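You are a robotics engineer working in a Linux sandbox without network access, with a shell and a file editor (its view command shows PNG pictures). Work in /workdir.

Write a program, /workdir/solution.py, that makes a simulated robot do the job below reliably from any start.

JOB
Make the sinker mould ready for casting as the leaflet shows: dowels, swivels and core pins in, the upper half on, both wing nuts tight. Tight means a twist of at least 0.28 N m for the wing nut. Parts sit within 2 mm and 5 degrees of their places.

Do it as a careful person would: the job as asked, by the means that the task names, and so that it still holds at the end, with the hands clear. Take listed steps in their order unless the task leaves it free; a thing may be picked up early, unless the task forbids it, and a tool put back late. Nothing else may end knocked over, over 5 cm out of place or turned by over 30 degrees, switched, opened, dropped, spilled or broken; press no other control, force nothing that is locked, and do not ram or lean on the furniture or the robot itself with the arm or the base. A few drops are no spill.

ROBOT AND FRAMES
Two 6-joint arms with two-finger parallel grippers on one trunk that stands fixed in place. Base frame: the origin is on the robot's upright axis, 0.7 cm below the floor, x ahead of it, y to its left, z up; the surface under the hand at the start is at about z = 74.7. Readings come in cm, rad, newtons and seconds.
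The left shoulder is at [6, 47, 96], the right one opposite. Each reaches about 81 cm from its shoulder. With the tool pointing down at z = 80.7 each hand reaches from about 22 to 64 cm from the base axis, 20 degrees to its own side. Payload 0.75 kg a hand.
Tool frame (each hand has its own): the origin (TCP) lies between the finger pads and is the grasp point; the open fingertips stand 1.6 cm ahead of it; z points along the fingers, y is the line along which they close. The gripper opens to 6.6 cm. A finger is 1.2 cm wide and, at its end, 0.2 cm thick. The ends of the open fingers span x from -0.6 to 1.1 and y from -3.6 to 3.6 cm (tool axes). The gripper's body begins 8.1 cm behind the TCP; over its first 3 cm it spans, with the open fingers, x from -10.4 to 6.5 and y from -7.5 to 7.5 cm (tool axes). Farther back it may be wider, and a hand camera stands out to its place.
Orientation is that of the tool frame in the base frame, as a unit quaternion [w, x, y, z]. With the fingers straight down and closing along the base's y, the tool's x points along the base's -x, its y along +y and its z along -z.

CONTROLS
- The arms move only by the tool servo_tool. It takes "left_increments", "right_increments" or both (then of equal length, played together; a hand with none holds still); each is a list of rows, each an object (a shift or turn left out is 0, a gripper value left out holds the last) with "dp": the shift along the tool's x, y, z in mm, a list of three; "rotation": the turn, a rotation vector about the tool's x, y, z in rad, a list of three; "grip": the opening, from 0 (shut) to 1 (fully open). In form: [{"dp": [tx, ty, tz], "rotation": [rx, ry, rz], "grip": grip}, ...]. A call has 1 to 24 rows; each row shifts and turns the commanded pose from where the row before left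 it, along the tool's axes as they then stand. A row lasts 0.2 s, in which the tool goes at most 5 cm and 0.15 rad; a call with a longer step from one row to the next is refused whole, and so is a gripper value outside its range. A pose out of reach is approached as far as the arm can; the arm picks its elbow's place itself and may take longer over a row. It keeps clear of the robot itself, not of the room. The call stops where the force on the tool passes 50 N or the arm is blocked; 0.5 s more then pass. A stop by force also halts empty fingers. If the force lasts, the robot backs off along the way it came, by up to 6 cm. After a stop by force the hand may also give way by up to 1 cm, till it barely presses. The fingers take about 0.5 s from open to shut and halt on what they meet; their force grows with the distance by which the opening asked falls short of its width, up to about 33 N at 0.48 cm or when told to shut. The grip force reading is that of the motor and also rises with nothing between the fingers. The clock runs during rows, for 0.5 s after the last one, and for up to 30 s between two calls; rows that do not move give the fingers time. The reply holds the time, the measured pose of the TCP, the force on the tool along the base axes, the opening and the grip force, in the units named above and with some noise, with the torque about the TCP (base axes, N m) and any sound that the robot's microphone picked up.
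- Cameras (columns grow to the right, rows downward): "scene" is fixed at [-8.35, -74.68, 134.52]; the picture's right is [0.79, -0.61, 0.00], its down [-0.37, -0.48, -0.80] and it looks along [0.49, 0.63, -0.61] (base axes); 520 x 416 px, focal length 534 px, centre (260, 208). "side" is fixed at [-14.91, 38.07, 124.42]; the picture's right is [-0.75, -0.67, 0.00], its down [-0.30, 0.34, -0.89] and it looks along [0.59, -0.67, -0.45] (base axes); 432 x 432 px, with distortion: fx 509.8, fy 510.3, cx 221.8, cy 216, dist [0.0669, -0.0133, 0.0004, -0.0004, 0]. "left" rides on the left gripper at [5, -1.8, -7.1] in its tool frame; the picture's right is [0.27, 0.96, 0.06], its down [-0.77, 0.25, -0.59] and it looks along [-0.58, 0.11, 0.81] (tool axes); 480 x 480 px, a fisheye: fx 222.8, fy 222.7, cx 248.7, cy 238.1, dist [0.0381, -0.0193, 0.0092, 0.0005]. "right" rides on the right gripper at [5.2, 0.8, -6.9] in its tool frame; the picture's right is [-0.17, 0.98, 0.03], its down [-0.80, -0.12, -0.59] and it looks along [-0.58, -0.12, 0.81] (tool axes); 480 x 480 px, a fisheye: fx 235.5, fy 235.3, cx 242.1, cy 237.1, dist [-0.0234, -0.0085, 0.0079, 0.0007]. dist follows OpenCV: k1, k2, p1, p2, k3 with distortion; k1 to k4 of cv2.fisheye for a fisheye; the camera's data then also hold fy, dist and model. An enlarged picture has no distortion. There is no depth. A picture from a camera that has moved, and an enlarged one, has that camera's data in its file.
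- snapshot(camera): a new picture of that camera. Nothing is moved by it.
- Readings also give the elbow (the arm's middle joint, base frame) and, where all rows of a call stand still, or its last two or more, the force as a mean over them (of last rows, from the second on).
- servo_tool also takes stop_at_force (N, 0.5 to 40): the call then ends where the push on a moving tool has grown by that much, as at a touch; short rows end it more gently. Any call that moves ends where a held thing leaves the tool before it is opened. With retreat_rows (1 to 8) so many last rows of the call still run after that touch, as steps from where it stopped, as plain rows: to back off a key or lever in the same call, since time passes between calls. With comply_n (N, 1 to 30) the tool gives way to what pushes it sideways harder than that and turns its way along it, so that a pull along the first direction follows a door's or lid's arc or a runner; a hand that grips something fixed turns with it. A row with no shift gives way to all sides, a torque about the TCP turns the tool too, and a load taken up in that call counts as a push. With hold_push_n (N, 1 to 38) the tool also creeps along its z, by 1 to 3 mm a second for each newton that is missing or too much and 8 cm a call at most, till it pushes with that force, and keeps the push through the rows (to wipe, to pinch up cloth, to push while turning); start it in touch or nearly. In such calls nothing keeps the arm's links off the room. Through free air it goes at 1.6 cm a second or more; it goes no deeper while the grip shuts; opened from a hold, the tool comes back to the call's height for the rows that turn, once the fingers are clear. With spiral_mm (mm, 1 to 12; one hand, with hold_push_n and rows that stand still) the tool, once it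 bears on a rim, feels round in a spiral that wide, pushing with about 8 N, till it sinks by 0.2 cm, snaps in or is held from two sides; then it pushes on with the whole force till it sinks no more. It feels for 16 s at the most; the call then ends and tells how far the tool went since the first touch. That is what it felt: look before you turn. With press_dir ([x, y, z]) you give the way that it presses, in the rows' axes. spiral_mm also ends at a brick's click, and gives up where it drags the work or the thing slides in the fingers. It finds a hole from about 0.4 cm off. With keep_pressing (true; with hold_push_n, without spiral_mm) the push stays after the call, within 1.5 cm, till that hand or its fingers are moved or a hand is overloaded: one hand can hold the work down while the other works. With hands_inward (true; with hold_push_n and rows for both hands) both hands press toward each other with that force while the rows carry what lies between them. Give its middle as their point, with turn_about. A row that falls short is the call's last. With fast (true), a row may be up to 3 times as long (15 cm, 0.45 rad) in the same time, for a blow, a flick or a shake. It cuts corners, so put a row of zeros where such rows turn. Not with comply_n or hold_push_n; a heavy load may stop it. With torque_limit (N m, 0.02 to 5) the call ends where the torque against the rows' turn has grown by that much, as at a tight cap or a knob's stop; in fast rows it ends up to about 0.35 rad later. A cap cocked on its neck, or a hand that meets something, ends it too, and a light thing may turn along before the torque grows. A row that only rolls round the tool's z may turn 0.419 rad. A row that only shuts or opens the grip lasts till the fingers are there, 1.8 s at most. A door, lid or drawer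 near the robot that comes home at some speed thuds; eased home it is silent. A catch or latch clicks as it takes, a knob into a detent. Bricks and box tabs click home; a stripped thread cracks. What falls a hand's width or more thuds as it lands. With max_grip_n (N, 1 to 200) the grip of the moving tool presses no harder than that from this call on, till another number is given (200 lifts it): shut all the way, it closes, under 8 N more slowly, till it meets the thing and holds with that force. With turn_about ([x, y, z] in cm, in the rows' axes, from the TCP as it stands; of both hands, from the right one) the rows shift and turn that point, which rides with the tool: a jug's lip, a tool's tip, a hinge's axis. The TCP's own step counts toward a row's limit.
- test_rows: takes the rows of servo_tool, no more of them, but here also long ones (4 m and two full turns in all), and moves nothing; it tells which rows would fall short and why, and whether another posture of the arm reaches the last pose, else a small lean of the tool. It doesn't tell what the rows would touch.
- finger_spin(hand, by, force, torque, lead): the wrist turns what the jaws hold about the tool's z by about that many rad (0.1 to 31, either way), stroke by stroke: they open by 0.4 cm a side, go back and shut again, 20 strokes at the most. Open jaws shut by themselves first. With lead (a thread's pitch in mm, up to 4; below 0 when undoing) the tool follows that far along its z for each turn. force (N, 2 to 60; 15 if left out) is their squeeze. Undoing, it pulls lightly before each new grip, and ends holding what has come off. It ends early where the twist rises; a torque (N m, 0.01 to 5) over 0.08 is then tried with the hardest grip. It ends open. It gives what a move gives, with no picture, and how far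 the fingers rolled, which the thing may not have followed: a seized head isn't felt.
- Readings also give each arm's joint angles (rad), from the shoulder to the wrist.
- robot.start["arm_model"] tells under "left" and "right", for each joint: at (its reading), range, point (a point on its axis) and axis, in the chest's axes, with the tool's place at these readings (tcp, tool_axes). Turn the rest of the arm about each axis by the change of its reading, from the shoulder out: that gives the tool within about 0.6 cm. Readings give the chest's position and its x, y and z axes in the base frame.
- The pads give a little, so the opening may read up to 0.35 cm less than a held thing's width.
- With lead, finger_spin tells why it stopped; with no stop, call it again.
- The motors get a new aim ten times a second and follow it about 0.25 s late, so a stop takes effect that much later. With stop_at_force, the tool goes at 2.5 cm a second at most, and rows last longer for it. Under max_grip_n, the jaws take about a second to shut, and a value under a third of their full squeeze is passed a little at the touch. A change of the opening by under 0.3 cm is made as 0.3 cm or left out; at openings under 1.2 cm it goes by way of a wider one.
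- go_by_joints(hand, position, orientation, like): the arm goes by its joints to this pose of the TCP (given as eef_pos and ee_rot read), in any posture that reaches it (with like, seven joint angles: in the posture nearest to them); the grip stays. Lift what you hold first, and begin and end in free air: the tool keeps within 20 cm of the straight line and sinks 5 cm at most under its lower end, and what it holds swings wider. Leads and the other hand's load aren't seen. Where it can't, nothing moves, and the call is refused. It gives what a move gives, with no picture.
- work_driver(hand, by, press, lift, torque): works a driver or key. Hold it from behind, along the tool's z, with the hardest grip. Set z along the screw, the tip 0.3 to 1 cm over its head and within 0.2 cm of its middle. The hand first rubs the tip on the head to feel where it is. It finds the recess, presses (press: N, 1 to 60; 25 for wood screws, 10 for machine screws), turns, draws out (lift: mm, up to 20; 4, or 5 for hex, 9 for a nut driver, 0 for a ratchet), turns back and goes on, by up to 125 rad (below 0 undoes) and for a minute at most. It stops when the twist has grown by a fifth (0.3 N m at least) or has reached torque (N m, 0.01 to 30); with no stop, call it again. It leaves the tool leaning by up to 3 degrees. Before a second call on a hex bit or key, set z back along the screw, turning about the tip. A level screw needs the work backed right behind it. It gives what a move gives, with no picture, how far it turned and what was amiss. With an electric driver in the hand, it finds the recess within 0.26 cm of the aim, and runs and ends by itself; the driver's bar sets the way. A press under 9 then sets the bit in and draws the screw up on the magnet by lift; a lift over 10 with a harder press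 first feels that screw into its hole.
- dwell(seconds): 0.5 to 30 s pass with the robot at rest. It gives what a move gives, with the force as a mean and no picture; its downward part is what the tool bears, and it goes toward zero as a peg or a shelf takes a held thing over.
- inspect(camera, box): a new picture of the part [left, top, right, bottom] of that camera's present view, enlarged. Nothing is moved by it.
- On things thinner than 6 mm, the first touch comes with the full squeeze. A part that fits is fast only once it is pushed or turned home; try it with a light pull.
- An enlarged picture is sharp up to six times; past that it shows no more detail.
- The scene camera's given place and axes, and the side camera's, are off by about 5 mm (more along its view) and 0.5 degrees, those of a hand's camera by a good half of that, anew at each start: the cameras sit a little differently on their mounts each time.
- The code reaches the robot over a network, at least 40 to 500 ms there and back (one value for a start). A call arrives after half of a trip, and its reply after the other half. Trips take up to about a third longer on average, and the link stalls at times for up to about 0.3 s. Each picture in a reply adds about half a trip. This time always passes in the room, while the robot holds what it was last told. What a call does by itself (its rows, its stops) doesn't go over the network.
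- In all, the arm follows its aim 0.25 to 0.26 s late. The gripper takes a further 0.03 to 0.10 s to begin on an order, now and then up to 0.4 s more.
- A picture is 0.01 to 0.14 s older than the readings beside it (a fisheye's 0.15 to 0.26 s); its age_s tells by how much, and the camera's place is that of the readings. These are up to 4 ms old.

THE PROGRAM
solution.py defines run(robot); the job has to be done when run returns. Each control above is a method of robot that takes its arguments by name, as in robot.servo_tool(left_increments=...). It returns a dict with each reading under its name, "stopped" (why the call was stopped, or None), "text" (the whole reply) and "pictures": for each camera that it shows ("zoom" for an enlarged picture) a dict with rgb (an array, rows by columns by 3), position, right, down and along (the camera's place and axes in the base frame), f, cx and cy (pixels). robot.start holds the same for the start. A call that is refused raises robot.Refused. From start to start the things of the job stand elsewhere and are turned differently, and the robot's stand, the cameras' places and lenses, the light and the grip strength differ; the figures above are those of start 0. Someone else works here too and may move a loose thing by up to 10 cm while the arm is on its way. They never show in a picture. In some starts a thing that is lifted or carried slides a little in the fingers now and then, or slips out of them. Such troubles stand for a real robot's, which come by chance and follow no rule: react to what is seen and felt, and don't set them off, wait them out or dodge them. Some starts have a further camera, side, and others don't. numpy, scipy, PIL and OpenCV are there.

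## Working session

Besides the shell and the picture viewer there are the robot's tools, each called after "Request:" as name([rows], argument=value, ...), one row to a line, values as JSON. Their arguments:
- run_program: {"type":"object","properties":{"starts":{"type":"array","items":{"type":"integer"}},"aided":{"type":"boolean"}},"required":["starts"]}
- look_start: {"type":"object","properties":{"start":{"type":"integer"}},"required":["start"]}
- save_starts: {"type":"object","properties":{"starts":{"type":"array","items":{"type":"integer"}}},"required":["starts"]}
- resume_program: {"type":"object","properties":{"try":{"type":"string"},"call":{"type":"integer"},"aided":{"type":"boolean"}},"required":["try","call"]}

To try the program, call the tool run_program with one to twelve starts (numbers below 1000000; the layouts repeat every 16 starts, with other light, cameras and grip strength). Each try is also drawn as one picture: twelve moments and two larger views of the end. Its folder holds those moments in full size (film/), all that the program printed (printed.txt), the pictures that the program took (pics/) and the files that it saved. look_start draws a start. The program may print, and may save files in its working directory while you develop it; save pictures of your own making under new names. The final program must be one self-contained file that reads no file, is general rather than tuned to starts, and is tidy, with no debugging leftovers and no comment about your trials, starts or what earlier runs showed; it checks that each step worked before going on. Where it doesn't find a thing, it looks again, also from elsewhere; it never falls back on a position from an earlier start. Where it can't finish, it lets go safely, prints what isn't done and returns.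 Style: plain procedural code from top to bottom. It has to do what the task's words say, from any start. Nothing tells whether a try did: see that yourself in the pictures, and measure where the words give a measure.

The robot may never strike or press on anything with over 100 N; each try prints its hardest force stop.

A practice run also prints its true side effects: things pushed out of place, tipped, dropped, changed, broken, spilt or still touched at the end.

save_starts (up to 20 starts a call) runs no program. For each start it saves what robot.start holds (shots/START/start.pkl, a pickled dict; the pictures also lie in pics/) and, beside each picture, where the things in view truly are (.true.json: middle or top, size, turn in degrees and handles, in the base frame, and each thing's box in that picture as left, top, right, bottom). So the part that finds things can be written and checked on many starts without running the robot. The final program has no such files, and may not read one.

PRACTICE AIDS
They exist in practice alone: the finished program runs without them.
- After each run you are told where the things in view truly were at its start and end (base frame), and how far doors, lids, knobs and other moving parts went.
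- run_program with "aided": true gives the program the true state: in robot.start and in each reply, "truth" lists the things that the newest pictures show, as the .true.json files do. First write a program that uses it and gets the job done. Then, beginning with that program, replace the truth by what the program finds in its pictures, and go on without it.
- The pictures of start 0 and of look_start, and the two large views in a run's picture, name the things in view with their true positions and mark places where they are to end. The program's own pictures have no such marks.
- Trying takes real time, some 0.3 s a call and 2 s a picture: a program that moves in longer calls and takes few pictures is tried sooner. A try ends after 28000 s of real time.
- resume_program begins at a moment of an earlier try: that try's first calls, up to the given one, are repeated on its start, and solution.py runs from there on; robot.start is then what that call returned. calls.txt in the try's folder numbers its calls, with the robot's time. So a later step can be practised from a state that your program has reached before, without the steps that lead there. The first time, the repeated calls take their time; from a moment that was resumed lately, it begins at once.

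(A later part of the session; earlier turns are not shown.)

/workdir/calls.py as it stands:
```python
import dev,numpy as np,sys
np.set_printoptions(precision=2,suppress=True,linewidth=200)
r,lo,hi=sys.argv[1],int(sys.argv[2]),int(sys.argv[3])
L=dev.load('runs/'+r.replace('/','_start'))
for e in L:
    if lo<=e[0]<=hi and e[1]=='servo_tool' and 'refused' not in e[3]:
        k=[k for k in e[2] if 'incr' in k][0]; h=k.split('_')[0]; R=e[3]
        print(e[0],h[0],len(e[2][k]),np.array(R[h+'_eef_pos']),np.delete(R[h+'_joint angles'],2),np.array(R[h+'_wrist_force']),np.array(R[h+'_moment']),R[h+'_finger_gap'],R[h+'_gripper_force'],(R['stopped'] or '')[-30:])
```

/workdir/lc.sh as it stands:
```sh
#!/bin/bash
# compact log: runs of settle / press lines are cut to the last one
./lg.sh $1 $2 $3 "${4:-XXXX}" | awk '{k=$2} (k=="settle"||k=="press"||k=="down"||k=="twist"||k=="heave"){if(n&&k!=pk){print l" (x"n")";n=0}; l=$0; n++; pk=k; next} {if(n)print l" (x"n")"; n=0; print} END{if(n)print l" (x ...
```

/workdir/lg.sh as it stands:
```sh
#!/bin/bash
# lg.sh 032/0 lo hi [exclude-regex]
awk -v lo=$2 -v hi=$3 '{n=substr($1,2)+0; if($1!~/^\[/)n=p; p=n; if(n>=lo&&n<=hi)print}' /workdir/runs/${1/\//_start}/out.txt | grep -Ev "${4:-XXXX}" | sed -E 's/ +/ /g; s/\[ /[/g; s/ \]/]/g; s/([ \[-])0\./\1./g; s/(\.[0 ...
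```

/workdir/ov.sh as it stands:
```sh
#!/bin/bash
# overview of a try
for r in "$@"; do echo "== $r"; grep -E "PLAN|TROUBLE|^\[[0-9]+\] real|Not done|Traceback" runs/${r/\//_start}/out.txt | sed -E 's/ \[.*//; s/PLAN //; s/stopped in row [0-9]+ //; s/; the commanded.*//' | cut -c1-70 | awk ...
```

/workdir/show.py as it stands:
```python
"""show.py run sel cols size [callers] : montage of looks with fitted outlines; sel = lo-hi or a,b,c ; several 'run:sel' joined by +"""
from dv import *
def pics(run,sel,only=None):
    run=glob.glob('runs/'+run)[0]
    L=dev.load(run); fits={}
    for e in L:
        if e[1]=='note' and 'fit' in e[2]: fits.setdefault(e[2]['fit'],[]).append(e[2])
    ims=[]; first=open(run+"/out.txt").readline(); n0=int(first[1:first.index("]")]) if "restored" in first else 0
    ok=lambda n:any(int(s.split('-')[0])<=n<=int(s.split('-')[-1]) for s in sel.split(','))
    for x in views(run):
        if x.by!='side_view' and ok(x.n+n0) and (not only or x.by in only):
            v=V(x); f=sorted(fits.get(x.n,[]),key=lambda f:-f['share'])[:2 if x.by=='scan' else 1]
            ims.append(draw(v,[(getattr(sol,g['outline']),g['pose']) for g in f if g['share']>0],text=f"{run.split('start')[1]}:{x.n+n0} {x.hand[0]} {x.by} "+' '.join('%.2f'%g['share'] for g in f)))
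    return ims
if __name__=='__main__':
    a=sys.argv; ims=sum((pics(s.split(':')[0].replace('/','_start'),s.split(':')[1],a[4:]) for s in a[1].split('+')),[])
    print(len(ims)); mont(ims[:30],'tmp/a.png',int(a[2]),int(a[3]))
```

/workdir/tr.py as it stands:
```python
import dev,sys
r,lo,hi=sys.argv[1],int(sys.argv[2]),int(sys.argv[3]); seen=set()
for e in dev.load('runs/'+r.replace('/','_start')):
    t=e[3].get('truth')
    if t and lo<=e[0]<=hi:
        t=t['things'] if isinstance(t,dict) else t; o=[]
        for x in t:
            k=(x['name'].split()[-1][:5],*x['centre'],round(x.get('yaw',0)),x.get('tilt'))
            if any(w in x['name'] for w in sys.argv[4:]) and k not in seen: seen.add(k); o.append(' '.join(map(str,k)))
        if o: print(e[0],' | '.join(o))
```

```bash
cd /workdir && cat src/h_survey.py src/e_room.py; ./lc.sh 045/60 1030 1170 "xxx" | cut -c1-260
```

```text
# ---------------------------------------------------------------- finding the parts

def floor(point):
    """The height of what a part lies on at this point."""
    x, y = abs(point[0]) / world.size, point[1] / world.size
    if x < 9.8 and abs(y) < 2.8:
        return LID * world.size * any(part.kind is world.lid and part.seat is not None for part in world.parts)
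    return world.size * (PLATE if x < 11.6 and -5.8 < y < 3.2 else BENCH)


def ring(centre, radius):
    return arc(centre, radius, radius, 16)[:, :3]


def missing(kind):
    return len(kind.seats) - sum(part.kind is kind for part in world.parts)


def forget(part):
    world.parts, world.last_seen = [other for other in world.parts if other is not part], part.pose[:3, 3]


def hide_known(view, but=None):
    for pose in world.leaflet:
        cover(view, apply(pose, LEAFLET))
    for part in world.parts:
        for solid in part.kind.solids if part is not but else []:
            cover(view, apply(part.pose, solid))


def turned_in_place(pose, degrees):
    return np.array([nudged(pose, np.r_[0, 0, 0, UP * angle]) for angle in np.radians(degrees)])


def has_colour(view, kind, pose):
    """Whether a part of a telling colour stands out by it from its surroundings."""
    if kind.colour is None:
        return True
    _, spots, normals, _ = trace(view, lambda eye: silhouette(eye, [kind.solids[0] / world.size], .2), pose)
    step = .22 * view.focal / norm(offset(view.pose, pose)[:3]) * normals
    inner, outer = np.log(sample(view.tones[0], np.array([spots + step, spots - step])))
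    shown = in_view(view, spots)
    return ((inner - outer)[shown] @ kind.colour > .1).sum() > .65 * shown.sum()


def spot_part(view, kind, outline, pose, radius, swing=4):
    upright = kind is world.dowel and abs(pose[2, 2]) > .95
    pose, share = spot(view, outline, turned_in_place(pose, [0] if upright else np.arange(-swing, swing + 1, 4)), radius,
                       kind.cell, [1, 1, .01, .01, .01, .01 if upright else .2])
    return pose, share * (1 if has_colour(view, kind, pose) else .55)


def still_there(arm, part, outline, radius, swing, needed):
    """Look at a part where it should lie, give or take this radius and these degrees, and note its exact pose."""
    view = look(arm, corners(part.kind, part.pose, radius))
    pose, share = spot_part(view, part.kind, outline, part.pose, radius, swing)
    print(' seen', part.kind.name, pose[:3, 3], offset(part.pose, pose), round(share, 2))  #DEV
    if share > needed:
        part.pose = pose
    return share > needed


def mould_in(view):
    """Where a picture shows the mould."""
    pose, share = fit([view], closed_outline if floor(UP) else mould_outline, np.eye(4), [.15, .15, .08, .004, .004, .004],
                      (8, 5, 3, 2, 2))
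    print(' mould', offset(np.eye(4), pose), round(share, 2))  #DEV
    return pose if share > .55 else np.eye(4)


def mould_here(arm):
    """Where the mould shows from the arm's present posture, past the part that it holds."""
    view = look(arm, MOULD_CORNERS[4:] * world.size)
    for solid in arm.held.kind.solids:
        cover(view, apply(held_pose(arm), solid))
    return mould_in(view)


def side_view(arm, points, slanted):
    """A picture of these points, taken along the mould; if they are on it, the picture is placed by the mould."""
    any(go_look(arm, points.mean(0), distance, slanted, True) for distance in (19, 25, 32))
    view = look(arm, np.r_[points, ring(points.mean(0), 3.2)])
    if floor(points.mean(0)) > BENCH * world.size:
        view.pose = inv(mould_in(view)) @ view.pose
    world.robot.note(view=view.n, pose=view.pose, size=world.size, hand=arm.hand, by='side')  #DEV
    return view


def pinpoint(arm, part):
    """Note the pose of a part that may lie anyhow, by a look from above and one from the side.  Tells whether it shows."""
    kind, region, spread = part.kind, corners(part.kind, part.pose, 1.5), np.array([.2, .2, .3, .15, .15, .15])
    above = side_view(arm, region, .1)
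    found = [spot(above, kind.detail, turned_in_place(part.pose @ lean, np.arange(-20, 21, 4)), 1.2, kind.cell,
                  spread * [1, 1, .1, .3, .3, 1], 2) for lean in kind.leans]
    found = [pose for pose, share in found if share > .45 and has_colour(above, kind, pose)]
    side, best = found and side_view(arm, region, .7), (part.pose, 0.)
    for pose in found:
        raisings = [frame(cast(above, pose[:3, 3], height), rotvec(pose)) for height in pose[2, 3] + np.arange(-1, 2, .125)]
        guess = max(raisings, key=lambda guess: fit([side], kind.detail, guess, spread / 4, (6, 3))[1])
        pose, share = fit([above, side], kind.detail, guess, spread, (8, 5, 3, 2.5, 2.5))
        best = (pose, share) if share > best[1] + .03 else best
    print(' pinpoint', kind.name, best[0][:3, 3], offset(part.pose, best[0]), round(best[1], 2), len(found), tru(part, best[0], above))  #DEV
    if best[1] > .5:
        part.pose = best[0]
    return best[1] > .5


def likely_poses(view, kind, centre, thorough):
    """Where a picture seems to show a part of this kind, the likeliest first."""
    ticks, rests, matches = [0] if kind is world.lid else [-6, -2, 2, 6], kind.rests + kind.fallen * thorough, []
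    for place in centre + grid(ticks, ticks, [0]):
        place[2] = floor(place) if thorough else min(floor(place), PLATE * world.size)
        if kind is world.lid or (abs(edge_field(*top_view(view, place, 20, .2))) > .45).sum() > 8:
            for score, pose in search(view, kind.outline, frame(place) @ rests, 9.6 / len(ticks), kind.cell)[:3]:
                level = floor(pose[:3, 3]) if thorough else min(floor(pose[:3, 3]), PLATE * world.size)
                pose[:3, 3] = cast(view, pose[:3, 3], pose[2, 3] + level - place[2])
                matches.append((score * (1 if has_colour(view, kind, pose) else .55), pose))
    for seat in empty_seats(kind) if kind is world.nut and floor(UP) else []:
        matches += search(view, kind.outline, raised(seat, -.6) @ kind.rests, .4, kind.cell)[:1]
    return [pose for score, pose in sorted(matches, key=lambda match: -match[0])[:12] if score > .27]


def close_in(point, distance, slanted):
    """Bring the nearest hand camera that can see this point over it.  Gives its arm."""
    return next((arm for arm in arms_for(point) if go_look(arm, point, distance, slanted)), None)


def scan(view, centre, thorough):
    """Find the missing parts within 8 cm of this point; on top of the mould too, if asked.  What seems to be one is
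    looked at again from nearer by."""
    if not thorough:
        cover(view, MOULD_CORNERS[4:] * world.size)
    for kind in (world.lid, world.pin, world.nut, world.swivel, world.dowel):
        hide_known(view)
        checked, large = [], kind is world.lid
        for guess in likely_poses(view, kind, centre, thorough) if missing(kind) else []:
            pose, share = spot_part(view, kind, kind.outline, guess, .5)
            if missing(kind) and share > (.48 if thorough else .55) and all(norm(offset(pose, other)) > .6 for other in checked):
                checked.append(pose)
                part = SimpleNamespace(kind=kind, pose=pose, seat=None)
                print('candidate', kind.name, round(share, 2))  #DEV
                arm = close_in(pose[:3, 3], 28 if large else 20, .35)
                if arm and (still_there(arm, part, kind.outline, .8, 4, max(kind.sure, .72 * thorough))
                            or thorough and pinpoint(arm, part)):
                    world.parts.append(part)
                    hide_known(view)


def survey(near, thorough):
    """Look over the bench, from this point outward, until no part is missing; a second time from the side."""
    centres = grid(np.arange(-80, 81, 16), np.arange(-48, 49, 16), [0]) + [*near[:2], BENCH * world.size]
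    centres = [centre for centre in centres if abs(centre[0]) < 48 and -36 < centre[1] < 18]
    for slanted in (0, .5):
        for centre in sorted(centres, key=lambda centre: norm(centre - near)):
            if not any(missing(kind) for kind in world.kinds):
                return
            arm = close_in(centre, 28, slanted)
            if arm:
                scan(look(arm, ring(centre, 14)), centre, thorough)


def bare_bench(part):
    """A map, in cells of 0.25 cm, of how far each place in front of the mould is from anything but bare bench.  If the
    part to be moved is the large upper half, its own place counts as bare."""
    points = grid(np.arange(-60, 60.1, .25), np.arange(-60, 60.1, .25), [BENCH * world.size]).reshape(481, 481, 3)
    places, bare = points[..., :2], (distances(points, boxes_of(part)) < 1.6) & (part.kind is world.lid)
    for centre in grid([-14, 4, 22], [-15], [BENCH * world.size]):
        image, valid = top_view(look(close_in(centre, 30, 0), ring(centre, 16)), centre * UP, 240, .25)
        hue = image / image.mean(2, keepdims=True)
        bench = np.median(hue[valid & (abs(places - [4, -15]) < [18, 8]).all(2)], axis=0)
        bare |= (valid & (norm(places - centre[:2], axis=2) < 17) & (abs(edge_field(image, valid)) < .7)
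                 & (abs(hue - bench).max(2) < .07))
    return cv2.distanceTransform(bare.astype(np.uint8), cv2.DIST_L2, 3) * .25


# ---------------------------------------------------------------- keeping clear of things

def box(pose, low, high):
    return inv(pose @ frame(np.add(low, high) / 2)), np.subtract(high, low) / 2


def boxes_of(part):
    return [box(part.pose, solid.min(0), solid.max(0)) for solid in part.kind.solids]


def distances(points, boxes):
    """How far each point is outside the nearest box."""
    nearest = np.full(points.shape[:-1], 99.)
    for inward, half in boxes:
        beyond = abs(apply(inward, points)) - half
        nearest = np.minimum(nearest, norm(np.maximum(beyond, 0), axis=-1) + np.minimum(beyond.max(-1), 0))
    return nearest


def swept(poses, points):
    return np.einsum('nij,pj->npi', poses[:, :3, :3], points) + poses[:, None, :3, 3]


def finger(opening, side, depths, across=2):
    """Points on a finger, in tool axes, at these distances from its tip; it tapers toward the tip."""
    depth, wide, thick = grid(depths, np.linspace(0, 1, 2 * across - 1), np.linspace(0, 1, across)).T
    return np.c_[-.17 - .46 * depth + wide * (1.04 + .66 * depth),
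                 side * (opening / 2 + thick * np.minimum(.15 + .47 * depth, 3)), TIP - depth]


BODY = np.r_[grid([-10.4, -4.5, 2.5], np.linspace(-7.5, 7.5, 9), [-7.7]), grid([4.5, 6.5], np.linspace(-3, 3, 5), [-7.8]),
             grid([-10.4, 6.5], [-7.5, 7.5], [-11.1]), grid([-4, 4], [-4, 4], [-16, -23])]


def hand(opening, depths=(0, 3, 6), across=2):
    return np.r_[BODY, finger(opening, 1, depths, across), finger(opening, -1, depths, across)]


def walls(arm):
    """The robot's own stand, with the distance that it keeps from it, and the leaflet."""
    return ([box(arm.base, [-50, -80, 0], [17.6, 80, 90])]
            + [box(pose @ spin(0, 1.1), [-21, 0, -15], [21, 29.7, 0]) for pose in world.leaflet])


def corners(kind, pose, margin=0.):
    points = np.vstack(kind.solids)
    return apply(pose, points + margin * unit(points - points.mean(0)))


def headroom(arm, joints):
    """How far the open hand stays from all that is on the bench, for each set of joint angles."""
    points = swept(tool_at(arm, joints), hand(JAW))
    return np.minimum(points[..., 2] - STUD_TOP - .5, distances(points, walls(arm))).min(1)


def travel(arm, goal, rest=0):
    """Take the empty hand to these joint angles, on an arc that is just high enough."""
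    parts = np.linspace(0, 1, 17)[:, None]
    straight = joints_now(arm) + parts * (goal - joints_now(arm))
    ends = np.minimum(headroom(arm, straight[[0, -1]]), 3) - .3
    needed = np.minimum(ends[0] + 12 * parts, ends[1] + 12 * (1 - parts)).clip(max=3).ravel()
    bows = grid([0], [0, -.1, -.2, -.35, -.55, -.8], [0, -.25, .25, -.5, .5], [0], [0, -.4, .4], [0])
    best = -np.inf, straight
    for bow in sorted(bows, key=norm):
        way = straight + np.sin(np.pi * parts) * bow
        room = (headroom(arm, way) - needed).min()
        if leeway(way).min() >= min(0, leeway(straight).min()) and room > best[0]:
            best = room, way
        if best[0] >= 0:
            break
    arm.aim, arm.lead = arm.aim - arm.lead, np.zeros(6)
    follow(arm, best[1][1:], rest=rest)


[1036] PLAN wing nut left 6.21 relay .34 [.54 1.2 .78 .88 .64 -1.3] [.75 .94 1.33 .99 1.09 -2.15] [-1.2 -20.9]
[1039] seen wing nut [-6.702 6.205 -2.732] [.065 .031 .001 .002 .001 -.002] .83
[1041] seen wing nut [-6.701 6.222 -2.732] [.001 .017 .001 -.001 . -.001] .82
[1050] settle [.086 -.119 -.147] [-.3 .6 -.7] 5.1 (x9)
[1052] gripped .24 .34 [-.108 .146 -.114] [-.047 -.052 .045 .009 -.002 -.003]
[1054] held [-.164 -.016 -.127 -. -.005 .001] .16 .35 .24 w [.025 -.007 .207] 
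[1054] TROUBLE the wing nut sits badly in the fingers
[1055] convey [3.5 3.5 3.5 3.5 3.5 3.5 3.5 3.5 3.5 3.5 3.5 3.3]
[1058] settle [-.017 -.019 .069] [-.1 .3 -.3] 2.0 (x1)
[1066] mould [-.017 .01 -.028 -.002 -.001 -.001] .84
[1068] mould [.058 .034 -.03 -.003 -.001 -.] .8
[1068] pinpoint swivel [-5.784 -1.926 -.003] [-.039 -.044 -.003 -.006 -.004 -.014] .76 14 
[1068] sits swivel [-.039 -.044 -.003 -.006 -.004 -.014]
[1072] mould [.008 .037 -.015 -.001 .001 -.] .9
[1074] mould [-.063 .034 -.037 -.001 .001 -.001] .83
[1074] pinpoint swivel [5.783 -1.789 -.007] [.038 .093 -.007 -.001 .004 .007] .74 14 (T [51.3 -9.1 76.1] -99.0 0)
[1074] sits swivel [.038 .093 -.007 -.001 .004 .007]
[1077] mould [-. -.001 -.024 -. . -.] .77
[1079] mould [-.023 .037 -.047 -.002 .001 .] .8
[1079] pinpoint swivel [.021 -1.849 .003] [.021 .033 .003 -.001 .003 -.007] .81 14 (T [52.2 -3.4 76.1] -100.0 0)
[1079] sits swivel [.021 .033 .003 -.001 .003 -.007]
[1081] mould [.018 -.004 -.051 -.002 .002 .001] .86
[1083] mould [-.069 .02 -.033 -.003 .002 .001] .85
[1083] pinpoint core pin [2.915 -4.444 .012] [.042 -.096 .012 .003 .001 .003] .93 5 (T [51.8 -6.2 76.1] -100.0 0)
[1083] sits core pin [.042 -.096 .012 .003 .001 .003]
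[1085] mould [-.009 -.023 -.051 -.002 . -.] .85
[1087] mould [-.071 .031 -.039 -.003 .002 .001] .87
[1087] pinpoint core pin [-2.938 -4.429 -.016] [-.066 -.08 -.016 .004 -.01 -.018] .94 5 (T [52.8 -.5 76.1] -101.0 0)
[1087] sits core pin [-.066 -.08 -.016 .004 -.01 -.018]
[1096] PLAN wing nut left 6.02 relay .34 [.64 1.12 .88 .3 .42 -.46] [.87 .7 1.79 1.38 .55 -2.11] [-1.4 -23.8]
[1099] seen wing nut [-6.691 6.927 -2.728] [.171 .187 .002 .001 -.001 .035] .89
[1101] seen wing nut [-6.719 6.912 -2.727] [-.028 -.016 .001 -.002 .002 .005] .86
[1111] settle [-.19 -.373 .088] [-.1 1.8 -.2] 8.1 (x10)
[1112] gripped 1.8 .34 [-1.191 -.025 -1.026] [.135 .143 1.56 -.004 -.015 -.016]
[1112] TROUBLE the fingers missed the wing nut
[1118] mould [-.009 .003 -.021 -.001 -.001 -.001] .82
[1120] mould [.049 .02 -.027 -.003 -.001 .] .81
[1120] pinpoint swivel [-5.778 -1.923 -.01] [-.033 -.041 -.01 -.003 -.006 -.013] .79 14 
[1120] sits swivel [-.033 -.041 -.01 -.003 -.006 -.013]
[1124] mould [-.001 .007 -.047 -.001 .001 -.] .89
[1126] mould [-.055 .043 -.067 -.001 .001 -.001] .83
[1126] pinpoint swivel [5.784 -1.79 -.004] [.039 .092 -.004 -.001 .001 .007] .7 14 (T [51.3 -9.1 76.1] -99.0 0)
[1126] sits swivel [.039 .092 -.004 -.001 .001 .007]
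[1129] mould [-.012 .012 -.03 -. . -.001] .76
[1131] mould [-.042 .042 -.039 -.002 .001 .] .8
[1131] pinpoint swivel [.019 -1.849 -.] [.019 .033 -. -.001 .004 -.007] .85 14 (T [52.2 -3.4 76.1] -100.0 0)
[1131] sits swivel [.019 .033 -. -.001 .004 -.007]
[1133] mould [-.005 .013 -.043 -.002 .002 .001] .86
[1135] mould [-.048 .042 -.012 -.003 .003 .001] .85
[1135] pinpoint core pin [2.914 -4.444 .012] [.041 -.096 .012 .002 .003 .003] .94 5 (T [51.8 -6.2 76.1] -100.0 0)
[1135] sits core pin [.041 -.096 .012 .002 .003 .003]
[1137] mould [-.003 .028 -.037 -.002 .001 -.] .84
[1139] mould [-.091 .045 .018 -.003 .003 .001] .87
[1139] pinpoint core pin [-2.94 -4.43 -.018] [-.067 -.082 -.018 .004 -.01 -.018] .94 5 (T [52.8 -.5 76.1] -101.0 0)
[1139] sits core pin [-.067 -.082 -.018 .004 -.01 -.018]
[1148] PLAN wing nut left 6.91 relay .34 [.72 1.19 .71 -.25 .64 -2.79] [.9 .7 1.76 1.13 .51 1.28] [-1.7 -23.8]
[1152] seen wing nut [-6.769 6.873 -2.726] [-.05 -.038 .001 -.004 -.004 -.006] .86
[1154] seen wing nut [-6.773 6.891 -2.725] [-.004 .017 .001 -.003 -.004 .001] .84
[1164] settle [-.084 -.218 -.692] [-.9 .7 -.1] 6.1 (x10)
[1165] gripped 1.8 .34 [.655 .042 -.354] [.131 .297 .672 .026 -.021 -.003]
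[1165] TROUBLE the fingers missed the wing nut
[1170] mould [-.041 .001 -.006 -.001 -.001 -.001] .82
```

```bash
cd /workdir && ls runs/045_start60 | head -30; python3 show.py 045/60:1036-1112 4 400 check_hold still_there; python3 tr.py 045/60 0 10 nut; python3 tr.py 045/76 0 10 nut; python3 tr.py 044/44 0 10 nut; W=2500 ./ov.sh 045/76; W=2500 ./ov.sh 044/44;  W=2500 ./ov.sh 045/51
```

```text
calls.txt
ck_1000_cor.pkl
ck_1004_swi.pkl
ck_1004_upp.pkl
ck_1009_swi.pkl
ck_1014_swi.pkl
ck_1019_cor.pkl
ck_1023_cor.pkl
ck_1063_swi.pkl
ck_1063_upp.pkl
ck_1068_swi.pkl
ck_1074_swi.pkl
ck_1079_cor.pkl
ck_1083_cor.pkl
ck_1115_swi.pkl
ck_1115_upp.pkl
ck_1120_swi.pkl
ck_1126_swi.pkl
ck_1131_cor.pkl
ck_1135_cor.pkl
ck_1168_swi.pkl
ck_1168_upp.pkl
ck_1172_swi.pkl
ck_1178_swi.pkl
ck_1183_cor.pkl
ck_1187_cor.pkl
ck_1218_swi.pkl
ck_1218_upp.pkl
ck_1223_swi.pkl
ck_1228_swi.pkl
5
0 nut 43.6 12.6 74.3 73 0 | nut 61.2 2.0 74.3 -91 0
1 nut 56.6 53.3 74.3 -105 0 | nut 64.4 52.8 74.3 -51 0
0 nut 43.6 12.6 74.3 73 0 | nut 61.2 2.0 74.3 -91 0
1 nut 56.6 53.3 74.3 -105 0
0 nut 43.6 12.6 74.3 73 0 | nut 61.2 2.0 74.3 -91 0
== 045/76
[208] dowel right 0.09 final 0.77 | [263] dowel left 0.44 final 0.77 | [320] swivel right 0.4 final 0.86 | [346] swivel right 1.91 final 0.86 | [441] swivel right 6.3 relay 0.86 | [462] swivel left 0.62 final 0.86 | [497] core pin right 0.11 final 1.39 | [529] core pin right 0.57 final 1.39 | [590] wing nut left 15.67 relay 0.34 | [647] upper half left 3.41 relay 5.56 | [701] upper half right 0.34 final 5.56 | [704] TROUBLE the upper half is not where it was | [735] upper half right 0.34 final 5.56 | [772] wing nut right 0.04 final 1.64 | [881] wing nut left 0.36 final 1.64 | [990] real 1946 cpu 145 | 
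== 044/44
[121] dowel right 0.09 final 0.77 | [182] dowel left 0.44 final 0.77 | [234] swivel right 0.1 final 0.86 | [272] swivel right 0.78 final 4.35 | [310] swivel right 2.89 relay 0.86 | [334] swivel left 0.32 final 0.86 | [367] core pin right 0.11 final 1.39 | [397] core pin right 0.57 final 1.39 | [456] wing nut left 6.23 relay 0.34 | [459] TROUBLE the wing nut is not where it was | [494] upper half left 2.43 relay 5.55 | [543] upper half right 0.85 final 5.55 | [608] TROUBLE the upper half is not down | (x13) [632] Not done: not every upper half is in place | [633] real 1402 cpu 126 | 
== 045/51
[140] dowel right 0.37 final 0.77 | [197] dowel left 0.32 final 0.77 | [253] swivel left 0.5 final 0.85 | [309] swivel left 0.76 final 0.85 | [419] swivel left 3.63 relay 4.31 | [443] swivel right 0.65 final 4.31 | [470] swivel right 2.11 final 4.31 | [506] swivel left 2.08 relay 4.31 | [528] swivel right 0.63 final 4.31 | [556] core pin right 1.22 final 1.38 | [658] TROUBLE the core pin does not go into its groove | [673] core pin right 1.17 final 1.38 | [732] core pin right 2.95 relay 1.38 | [735] TROUBLE the core pin is not where it was | [817] core pin right 1.49 relay 1.38 | [837] core pin left 0.18 final 1.38 | [909] upper half left 7.87 relay 5.5 | [966] upper half right 6.47 relay 5.5 | [1026] upper half right 5.17 final 5.5 | [1060] wing nut left 0.24 final 1.62 | [1062] TROUBLE the wing nut has turned | [1065] wing nut left 0.24 final 1.62 | [1193] wing nut right 0.71 final 1.62 | [1344] TROUBLE (right hand): the force on the tool passed its limit at | [1435] real 3172 cpu 308 | 
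```

View /workdir/tmp/a.png

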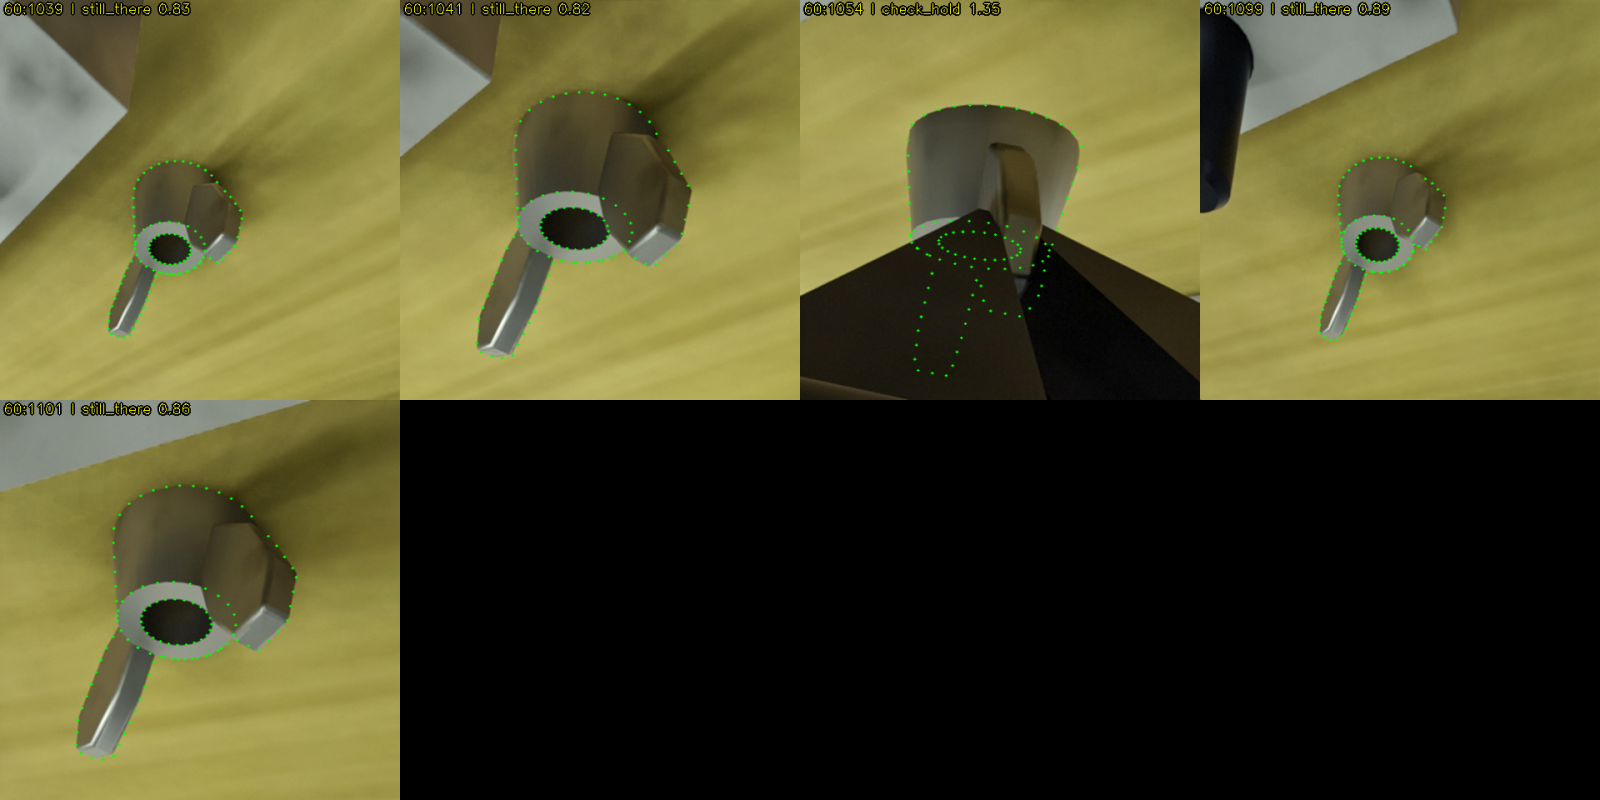

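```bash
cd /workdir && ./lg.sh 045/60 1096 1113 | cut -c1-200; python3 calls.py 045/60 1098 1114;  ./lg.sh 045/60 1148 1166 | cut -c1-200; ./lc.sh 045/60 1200 1600 "mould|convey|pinpoint|sits" | cut -c1-200 | head -60
```

```text
[1096] PLAN wing nut left 6.02 relay .34 [.64 1.12 .88 .3 .42 -.46] [.87 .7 1.79 1.38 .55 -2.11] [-1.4 -23.8]
[1099] seen wing nut [-6.691 6.927 -2.728] [.171 .187 .002 .001 -.001 .035] .89
[1101] seen wing nut [-6.719 6.912 -2.727] [-.028 -.016 .001 -.002 .002 .005] .86
[1102] settle [.137 -.219 -.39] [-.5 -. .1] .8
[1103] settle [.003 -.09 -.34] [-.3 .2 .5] .7
[1104] settle [-.077 -.566 .104] [-.9 1.3 -1.] 8.3
[1105] settle [-.086 -.338 -1.693] [-.1 .6 .1] -1.9
[1106] settle [-.119 -.399 .072] [-.1 1.4 -.5] 7.9
[1107] settle [.002 -.097 -1.673] [.6 .3 .1] -2.6
[1108] settle [-.163 -.401 -1.42] [-.4 1.4 -.1] 5.6
[1109] settle [-.17 -.422 .064] [-.4 1.6 -.3] 7.8
[1110] settle [.061 -.119 -1.412] [.8 .7 -.3] -2.2
[1111] settle [-.19 -.373 .088] [-.1 1.8 -.2] 8.1
[1112] gripped 1.8 .34 [-1.191 -.025 -1.026] [.135 .143 1.56 -.004 -.015 -.016]
[1112] TROUBLE the fingers missed the wing nut
1098 l 21 [61.08  3.86 80.68] [ 0.63  1.03  0.9   0.23  0.51 -0.4 ] [-4.4  3.1  1.6] [0.02 0.06 0.  ] 6.6 0.1 
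1100 l 7 [61.16  3.34 78.78] [ 0.64  1.08  0.89  0.21  0.45 -0.35] [-2.9  3.2  0.7] [ 0.02  0.08 -0.03] 6.6 0.0 
1102 l 1 [61.28  3.35 78.87] [ 0.64  1.08  0.89  0.2   0.45 -0.34] [-1.8  0.9  0.8] [ 0.01  0.09 -0.01] 1.8 0.0 
1103 l 5 [61.13  3.24 78.82] [ 0.64  1.08  0.89  0.22  0.45 -0.36] [ 0.5 -0.6  0.7] [ 0.09  0.07 -0.05] 1.8 0.1 
1104 l 7 [61.59  3.08 77.68] [ 0.64  1.11  0.86  0.22  0.42 -0.33] [-3.2  2.8  8.3] [0.09 0.51 0.  ] 1.8 0.2 
1105 l 5 [61.36  3.11 77.97] [ 0.64  1.11  0.86  0.23  0.45 -0.35] [ 2.8 -3.  -1.9] [-0.09 -0.08  0.02] 1.8 0.1 
1106 l 5 [61.42  3.07 77.66] [ 0.64  1.11  0.86  0.24  0.43 -0.35] [-2.6  2.1  7.9] [ 0.04  0.31 -0.02] 1.8 0.1 
1107 l 5 [61.14  3.24 77.95] [ 0.64  1.1   0.86  0.23  0.46 -0.35] [ 6.  -3.8 -2.6] [ 0.03  0.03 -0.04] 1.8 0.0 
1108 l 5 [61.41  3.02 77.7 ] [ 0.64  1.11  0.86  0.25  0.43 -0.37] [0.3 0.2 5.6] [ 0.12  0.28 -0.06] 1.8 0.2 
1109 l 5 [61.43  3.01 77.69] [ 0.64  1.11  0.86  0.25  0.43 -0.36] [-1.8  0.6  7.8] [ 0.14  0.48 -0.06] 1.8 0.1 
1110 l 5 [61.17  3.29 77.69] [ 0.64  1.11  0.86  0.23  0.46 -0.34] [ 3.6 -2.3 -2.2] [-0.05 -0.01  0.03] 1.8 0.0 
1111 l 5 [61.38  3.   77.71] [ 0.64  1.11  0.86  0.27  0.43 -0.38] [-5.   3.2  8.1] [ 0.09  0.46 -0.01] 1.8 0.1 
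1112 l 5 [61.16  3.09 77.84] [ 0.64  1.1   0.87  0.26  0.45 -0.39] [ 3.1 -2.8 -2.9] [-0.01 -0.02  0.  ] 1.8 0.1 
1113 l 4 [61.17  3.08 78.01] [ 0.64  1.1   0.86  0.26  0.46 -0.39] [-3.3  2.3  0.7] [-0.06 -0.03  0.  ] 1.8 0.1 
1114 l 1 [61.22  3.01 78.11] [ 0.64  1.1   0.86  0.26  0.46 -0.39] [ 0.7 -1.1  0.3] [ 0.07  0.06 -0.03] 2.82 0.1 
[1148] PLAN wing nut left 6.91 relay .34 [.72 1.19 .71 -.25 .64 -2.79] [.9 .7 1.76 1.13 .51 1.28] [-1.7 -23.8]
[1152] seen wing nut [-6.769 6.873 -2.726] [-.05 -.038 .001 -.004 -.004 -.006] .86
[1154] seen wing nut [-6.773 6.891 -2.725] [-.004 .017 .001 -.003 -.004 .001] .84
[1155] settle [.052 .2 .127] [.3 -.5 .3] .6
[1156] settle [-.01 .017 -.123] [-.1 -.2 -.] -.8
[1157] settle [-.131 -.255 -.812] [-.9 .4 -.3] 4.8
[1158] settle [-.208 -.339 -.791] [-1.8 1. -.3] 1.6
[1159] settle [-.16 -.22 .184] [-1.2 1. -.5] 9.3
[1160] settle [.04 -.021 -.782] [-.1 .1 -.6] 1.5
[1161] settle [-.053 -.12 -.792] [-.7 -.1 .2] 2.9
[1162] settle [-.099 -.226 .192] [-.8 .4 -.1] 9.4
[1163] settle [.105 .004 -.76] [.5 -.2 -.6] .8
[1164] settle [-.084 -.218 -.692] [-.9 .7 -.1] 6.1
[1165] gripped 1.8 .34 [.655 .042 -.354] [.131 .297 .672 .026 -.021 -.003]
[1165] TROUBLE the fingers missed the wing nut
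[1200] PLAN wing nut left 8.0 relay .34 [.65 1.19 .68 .15 .64 -.28] [.91 .69 1.75 1.1 .51 -1.82] [-1.3 -23.8]
[1203] seen wing nut [-6.722 6.918 -2.723] [.051 .028 .001 .005 .001 .002] .83
[1205] seen wing nut [-6.748 6.832 -2.724] [-.026 -.086 -.001 -.001 .004 .004] .84
[1214] settle [-.071 -.336 -.774] [-.4 .9 -.5] 6.0 (x9)
[1215] gripped 1.8 .34 [-.711 .134 -.44] [.071 .336 .774 .007 -.017 .009]
[1215] TROUBLE the fingers missed the wing nut
[1250] PLAN wing nut left 8.28 relay .34 [.65 1.17 .75 .14 .6 2.87] [.9 .7 1.76 1.13 .51 1.28] [-1.7 -23.8]
[1254] seen wing nut [-6.755 6.879 -2.723] [-.007 .047 .001 -.002 -.002 -.005] .85
[1256] seen wing nut [-6.737 6.896 -2.721] [.018 .017 .001 -.001 -.003 .] .85
[1266] settle [-.14 -.323 -1.259] [-.7 1.1 -.1] 4.4 (x10)
[1267] gripped 1.8 .34 [1.02 -.063 -.814] [.14 .322 1.259 .012 -.019 .002]
[1267] TROUBLE the fingers missed the wing nut
[1302] PLAN wing nut left 9.51 relay .34 [.65 1.19 .68 .15 .64 -.27] [.91 .69 1.75 1.1 .51 -1.82] [-1.3 -23.8]
[1305] seen wing nut [-6.723 6.889 -2.721] [.015 -.007 . .002 .004 .003] .85
[1307] seen wing nut [-6.714 6.88 -2.721] [.008 -.008 . .001 .004 .001] .87
[1317] settle [-.113 .136 -1.018] [-.9 -.3 1.9] 6.0 (x10)
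[1318] gripped 1.8 .34 [-.631 -.174 -.845] [.15 -.089 1.055 .028 .006 -.04]
[1318] TROUBLE the fingers missed the wing nut
[1355] PLAN wing nut left 9.89 relay .34 [.65 1.18 .74 .13 .61 2.88] [.9 .7 1.76 1.13 .51 1.28] [-1.7 -23.8]
[1359] seen wing nut [-6.761 6.915 -2.72] [-.047 .035 .001 -.003 -.002 -.005] .84
[1361] seen wing nut [-6.789 6.864 -2.718] [-.027 -.051 .001 -.001 -.002 .001] .85
[1371] settle [-.047 -.195 .208] [.1 1.3 -.4] 9.6 (x10)
[1372] gripped 1.8 .34 [.771 -.045 -1.095] [-.054 .014 1.339 -.015 -.007 -.003]
[1372] TROUBLE the fingers missed the wing nut
[1407] PLAN wing nut left 10.98 relay .34 [.65 1.19 .69 .14 .64 -.27] [.91 .69 1.75 1.1 .51 -1.82] [-1.3 -23.8]
[1410] seen wing nut [-6.731 6.873 -2.718] [.058 .008 . .003 .003 .001] .84
[1412] seen wing nut [-6.726 6.885 -2.718] [.005 .012 . .001 .002 .002] .88
[1422] settle [-.059 -.288 -.785] [-.5 1.4 -.2] 6.1 (x10)
[1423] gripped 1.73 .34 [-.68 .118 -.477] [.059 .288 .785 .009 -.024 .004]
[1423] TROUBLE the fingers missed the wing nut
[1458] PLAN wing nut left 11.36 relay .34 [.65 1.18 .74 .13 .61 2.87] [.9 .7 1.76 1.13 .51 1.28] [-1.7 -23.8]
[1462] seen wing nut [-6.764 6.89 -2.716] [-.039 .006 .001 -.003 -.003 -.004] .87
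[1464] seen wing nut [-6.749 6.876 -2.716] [.015 -.015 .001 -.002 -.003 .001] .84
[1474] settle [-.1 -.466 .04] [-.4 2.5 -1.4] 7.5 (x10)
[1475] gripped 1.77 .34 [.815 -.027 -.94] [.033 .108 1.24 -.014 -.02 -.]
[1475] TROUBLE the fingers missed the wing nut
[1511] PLAN wing nut left 12.5 relay .34 [.65 1.19 .68 .14 .64 -.27] [.91 .69 1.75 1.1 .51 -1.82] [-1.3 -23.8]
[1514] seen wing nut [-6.732 6.881 -2.715] [.017 .005 . .004 .004 .001] .86
[1516] seen wing nut [-6.753 6.858 -2.717] [-.02 -.023 -.001 -. .002 .004] .89
[1526] settle [-.1 -.333 .112] [-.7 2.2 -.9] 8.4 (x10)
[1527] gripped 1.73 .34 [-.629 .133 -.483] [.021 .26 .76 .003 -.032 .023]
[1527] TROUBLE the fingers missed the wing nut
[1562] PLAN wing nut left 12.79 relay .34 [.65 1.17 .74 .13 .61 2.88] [.9 .7 1.76 1.13 .51 1.28] [-1.7 -23.8]
[1566] seen wing nut [-6.766 6.875 -2.715] [-.013 .017 .001 -.002 -.003 -.005] .87
[1568] seen wing nut [-6.758 6.889 -2.714] [.007 .014 .001 -.002 -.003 .] .87
[1578] settle [-.317 -.546 -1.073] [-1.1 1.7 -.6] 5.1 (x10)
[1579] gripped 1.8 .34 [1.14 -.05 -.499] [.317 .546 1.073 .019 -.03 .01]
[1579] TROUBLE the fingers missed the wing nut
```

```bash
cd /workdir && ls runs/045_start60/film | head -20; ls runs/045_start60/*.png runs/045_start60/*.jpg 2>/dev/null | head; cat dev.py | head -120
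```

```text
00_0s.png
01_86s.png
02_158s.png
03_320s.png
04_497s.png
05_855s.png
06_1054s.png
07_1441s.png
08_1772s.png
09_2443s.png
10_2858s.png
11_3312s.png
runs/045_start60/film.png
"""Development helpers: recording proxy."""
import pickle, time, numpy as np, cv2
LIMIT=[1600]
class Rec:
    def __init__(s, robot, fn='log.pkl'):
        s._r=robot; s.start=robot.start; s.Refused=robot.Refused; s._f=open(fn,'wb'); s.n=0
        s._dump('start',{},robot.start,0)
    def _dump(s,name,kw,r,dt):
        r=dict(r); r['pictures']={c:{k:v for k,v in p.items() if k!='rgb'} for c,p in r.get('pictures',{}).items()}
        pickle.dump((s.n,name,kw,r,dt),s._f); s._f.flush()
    def note(s,**kw): pickle.dump((s.n,'note',kw,{},0),s._f); s._f.flush()
    def __getattr__(s,name):
        f=getattr(s._r,name)
        def g(**kw):
            t=time.time(); s.n+=1
            if s.n>LIMIT[0]: raise SystemError('call limit')
            try: r=f(**kw)
            except s.Refused as e:
                s._dump(name,kw,{'refused':str(e)},time.time()-t); raise
            s._dump(name,kw,r,time.time()-t)
            for p in r.get('pictures',{}).values(): p['n']=s.n
            s.last=r
            return r
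        return g

import glob, os
class Lazy(dict):
    def __missing__(s,k):
        if k=='rgb': return cv2.imread(s['file'])[:,:,::-1].copy()
        raise KeyError(k)
def load(run):
    if not os.path.isdir(str(run)): run=glob.glob('/workdir/runs/%03d_*'%int(run))[0]
    out=[]; f=open(run+'/log.pkl','rb')
    files=sorted((int(os.path.basename(x).split('_')[0]),os.path.basename(x)[:-4].split('_')[1],x) for x in glob.glob(run+'/pics/*.png'))
    by={}
    for n,c,x in files: by.setdefault(c,[]).append(x)
    while True:
        try: e=pickle.load(f)
        except Exception: break
        for c,p in list(e[3].get('pictures',{}).items()):
            p=Lazy(p); p['file']=by[c].pop(0) if by.get(c) else None; p['n']=e[0]; e[3]['pictures'][c]=p
        out.append(e)
    return out
```

```bash
cd /workdir && ./lg.sh 045/60 393 450 | cut -c1-180; python3 calls.py 045/60 415 440
```

```text
[393] PLAN swivel left .62 final .86 [.69 .73 1.68 .71 .87 1.01] [.87 1.02 .95 -.46 .81 -2.23] [-5.7 -2.6]
[396] seen swivel [-10.674 -22.533 -2.304] [-.048 .035 -.001 .001 .002 -.007] .93
[398] seen swivel [-10.69 -22.559 -2.305] [-.017 -.026 -.001 -.001 .001 .001] .92
[399] settle [-.099 -.173 -.238] [-.2 .1 .] .5
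[400] settle [-.1 -.163 -.237] [-.1 .1 .] -.5
[401] settle [-.03 -.091 -.227] [.2 -.2 .1] -1.2
[402] settle [.08 .182 -.168] [.4 -.2 .1] .9
[403] settle [-.028 -.099 -.096] [-.1 .3 -.5] 6.6
[404] settle [-.011 -.097 -.097] [-.1 .9 -.5] 7.0
[405] settle [-.072 -.111 -.167] [-.3 1.2 -.4] 1.4
[406] settle [-.058 -.129 -.127] [-.3 1.1 -.6] 3.9
[407] settle [-.07 -.159 .008] [-.4 .8 -1.] 7.1
[408] settle [-.08 -.161 -.126] [-.5 .8 -.7] 6.0
[409] settle [-.085 -.154 .008] [-.6 1. -.5] 7.1
[411] gripped .75 .86 [.064 -.175 -.121] [.056 .128 .135 .01 -.015 .006]
[413] held [.002 .038 -.012 -.008 . .002] .91 .91 .75 w [-.023 -.031 .011] 
[413] convey [2.5 2.6 3. 3.5 3.5 3.5 3.5 3.5 4.4 5.7 6. 3.9]
[417] held [-.051 -.045 .012 .006 -.025 -.015] .92 .92 .75 w [-.045 -.038 -.036] 
[418] mould [-.056 .056 -.025 -.001 -.001 -.001] .88
[419] settle [-.047 -.005 -.291] [. .1 -.] -.3
[420] settle [.15 -.033 -.046] [-.5 .1 -.4] -.9
[421] settle [.048 .057 .027] [-.1 . .3] -.5
[422] settle [-.084 -.01 -.141] [. .1 .3] 1.2
[423] settle [-.162 -.067 -.182] [-.1 .4 .1] -.2
[424] settle [-.094 -.07 -.164] [-.2 .3 .] .2
[425] settle [-.105 -.087 -.157] [-.5 .3 .1] 3.4
[426] settle [-.02 .011 -.162] [-.7 .1 -.1] 4.7
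[427] settle [-.023 -.026 -.155] [-1.1 .1 .] 4.7
[428] settle [-.023 -.026 -.155] [-1.1 .1 .] 4.3
[429] settle [-.023 -.026 -.155] [-1.1 .1 .] 4.9
[430] settle [-.023 -.026 -.155] [-1.1 .1 .] 4.4
[431] settle [-.023 -.026 -.155] [-1.1 .1 .] 4.5
[432] settle [-.023 -.026 -.155] [-1.1 .1 .] 3.0
[433] settle [-.021 -.071 -.147] [-1.2 .1 -.1] 5.0
[434] settle [-.021 -.071 -.147] [-1.2 .1 -.1] 5.0
[435] settle [-.021 -.071 -.147] [-1.2 .1 -.1] 4.7
[440] held [-.002 -.005 .001 -.004 .002 .002] .92 .92 .75 w [-.005 -.001 -.002] 
[441] settle [-.168 .063 -.39] [-.1 .5 .1] .6
[442] settle [-.058 -.127 -.249] [-.9 .5 .1] -.2
[443] settle [.012 -.055 -.07] [-1. .5 .] -.8
[444] settle [-.082 .065 -.157] [.1 .3 .2] 1.5
[445] settle [-.052 .049 -.167] [.1 .1 .3] -1.4
[446] settle [.065 -.107 -.134] [-.6 .3 -.4] .9
[447] settle [.076 -.12 -.131] [-.2 .2 .2] 2.3
[448] settle [.073 -.11 -.131] [-.2 .2 .2] 2.6
[449] settle [.043 -.132 -.129] [-.2 .5 .1] 3.5
[450] settle [.043 -.132 -.129] [-.2 .5 .1] 4.4
415 l 24 [52.3   2.33 79.92] [ 0.87  0.98  0.94 -0.46  0.85 -2.24] [0.9 1.  1.2] [0.06 0.02 0.  ] 0.75 32.9 
416 l 2 [52.29  2.33 79.87] [ 0.87  0.99  0.94 -0.46  0.85 -2.24] [-0.8  0.8  0.4] [ 0.03  0.03 -0.01] 0.75 32.9 
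419 l 6 [52.43  2.32 78.48] [ 0.87  1.    0.98 -0.51  0.78 -2.2 ] [ 0.4 -0.9 -0.3] [0.08 0.1  0.02] 0.75 33.6 
420 l 5 [52.48  2.5  78.23] [ 0.87  1.    0.99 -0.53  0.77 -2.18] [ 2.8 -2.9 -0.9] [0.02 0.01 0.03] 0.75 33.0 
421 l 5 [52.38  2.42 78.16] [ 0.87  1.    1.   -0.52  0.77 -2.2 ] [ 1.  -1.1 -0.5] [0.1  0.03 0.01] 0.75 33.4 
422 l 6 [52.43  2.28 77.74] [ 0.87  1.01  0.98 -0.51  0.77 -2.2 ] [-2.2  3.8  1.2] [ 0.06  0.01 -0.01] 0.75 32.6 
423 l 5 [52.47  2.2  77.78] [ 0.87  1.01  0.98 -0.52  0.76 -2.19] [ 0.6 -1.1 -0.2] [-0.05 -0.02 -0.03] 0.75 32.5 
424 l 5 [52.48  2.26 77.76] [ 0.87  1.01  0.98 -0.52  0.76 -2.19] [ 2.  -3.   0.2] [-0.01  0.06  0.01] 0.75 33.2 
425 l 5 [52.49  2.25 77.75] [ 0.87  1.01  0.99 -0.53  0.76 -2.18] [ 2.7 -2.6  3.4] [0.02 0.   0.02] 0.75 32.9 
426 l 5 [52.4   2.35 77.75] [ 0.87  1.    0.99 -0.54  0.76 -2.17] [ 0.3 -0.7  4.7] [-0.1  -0.09  0.01] 0.75 32.9 
427 l 5 [52.43  2.34 77.74] [ 0.88  1.    1.   -0.55  0.75 -2.16] [ 3.  -3.8  4.7] [0.02 0.04 0.04] 0.75 33.4 
428 l 5 [52.43  2.34 77.74] [ 0.88  1.    1.   -0.55  0.75 -2.16] [ 1.5 -1.8  4.3] [0.05 0.03 0.05] 0.75 32.9 
429 l 5 [52.43  2.34 77.74] [ 0.88  1.    1.   -0.55  0.75 -2.16] [ 1.  -2.4  4.9] [0.   0.02 0.06] 0.75 32.4 
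430 l 5 [52.43  2.34 77.74] [ 0.88  1.    1.   -0.55  0.75 -2.16] [ 1.  -1.8  4.4] [0.02 0.02 0.03] 0.75 32.9 
431 l 5 [52.43  2.34 77.74] [ 0.88  1.    1.   -0.55  0.75 -2.16] [ 1.  -1.6  4.5] [0.02 0.02 0.03] 0.75 32.6 
432 l 5 [52.43  2.34 77.74] [ 0.88  1.    1.   -0.55  0.75 -2.16] [ 0.7 -2.8  3. ] [0.01 0.05 0.03] 0.75 33.1 
433 l 5 [52.47  2.33 77.73] [ 0.88  1.    1.   -0.55  0.75 -2.16] [ 0. -2.  5.] [0.   0.03 0.03] 0.75 32.8 
434 l 5 [52.47  2.33 77.73] [ 0.88  1.    1.   -0.55  0.75 -2.16] [ 1.3 -2.4  5. ] [-0.03  0.05  0.03] 0.75 33.2 
435 l 5 [52.47  2.33 77.73] [ 0.88  1.    1.   -0.55  0.75 -2.16] [ 1.2 -3.5  4.7] [0.01 0.03 0.01] 0.75 32.8 
436 l 5 [52.47  2.33 77.73] [ 0.88  1.    1.   -0.55  0.75 -2.16] [ 1.9 -2.6  6.1] [0.   0.02 0.05] 0.75 33.2 
437 l 4 [52.52  2.35 77.73] [ 0.88  1.    1.   -0.56  0.75 -2.15] [ 2.3 -3.3  1.5] [0.04 0.04 0.02] 0.75 33.2 
438 l 6 [52.22  2.79 79.25] [ 0.88  0.97  1.01 -0.53  0.79 -2.18] [-0.5 -0.2 -2.5] [-0.03 -0.05 -0.07] 0.75 32.6 
439 l 4 [52.59  2.25 80.34] [ 0.88  0.96  1.   -0.53  0.78 -2.19] [-0.1 -0.2 -1.6] [0.02 0.03 0.04] 0.75 33.4 
```

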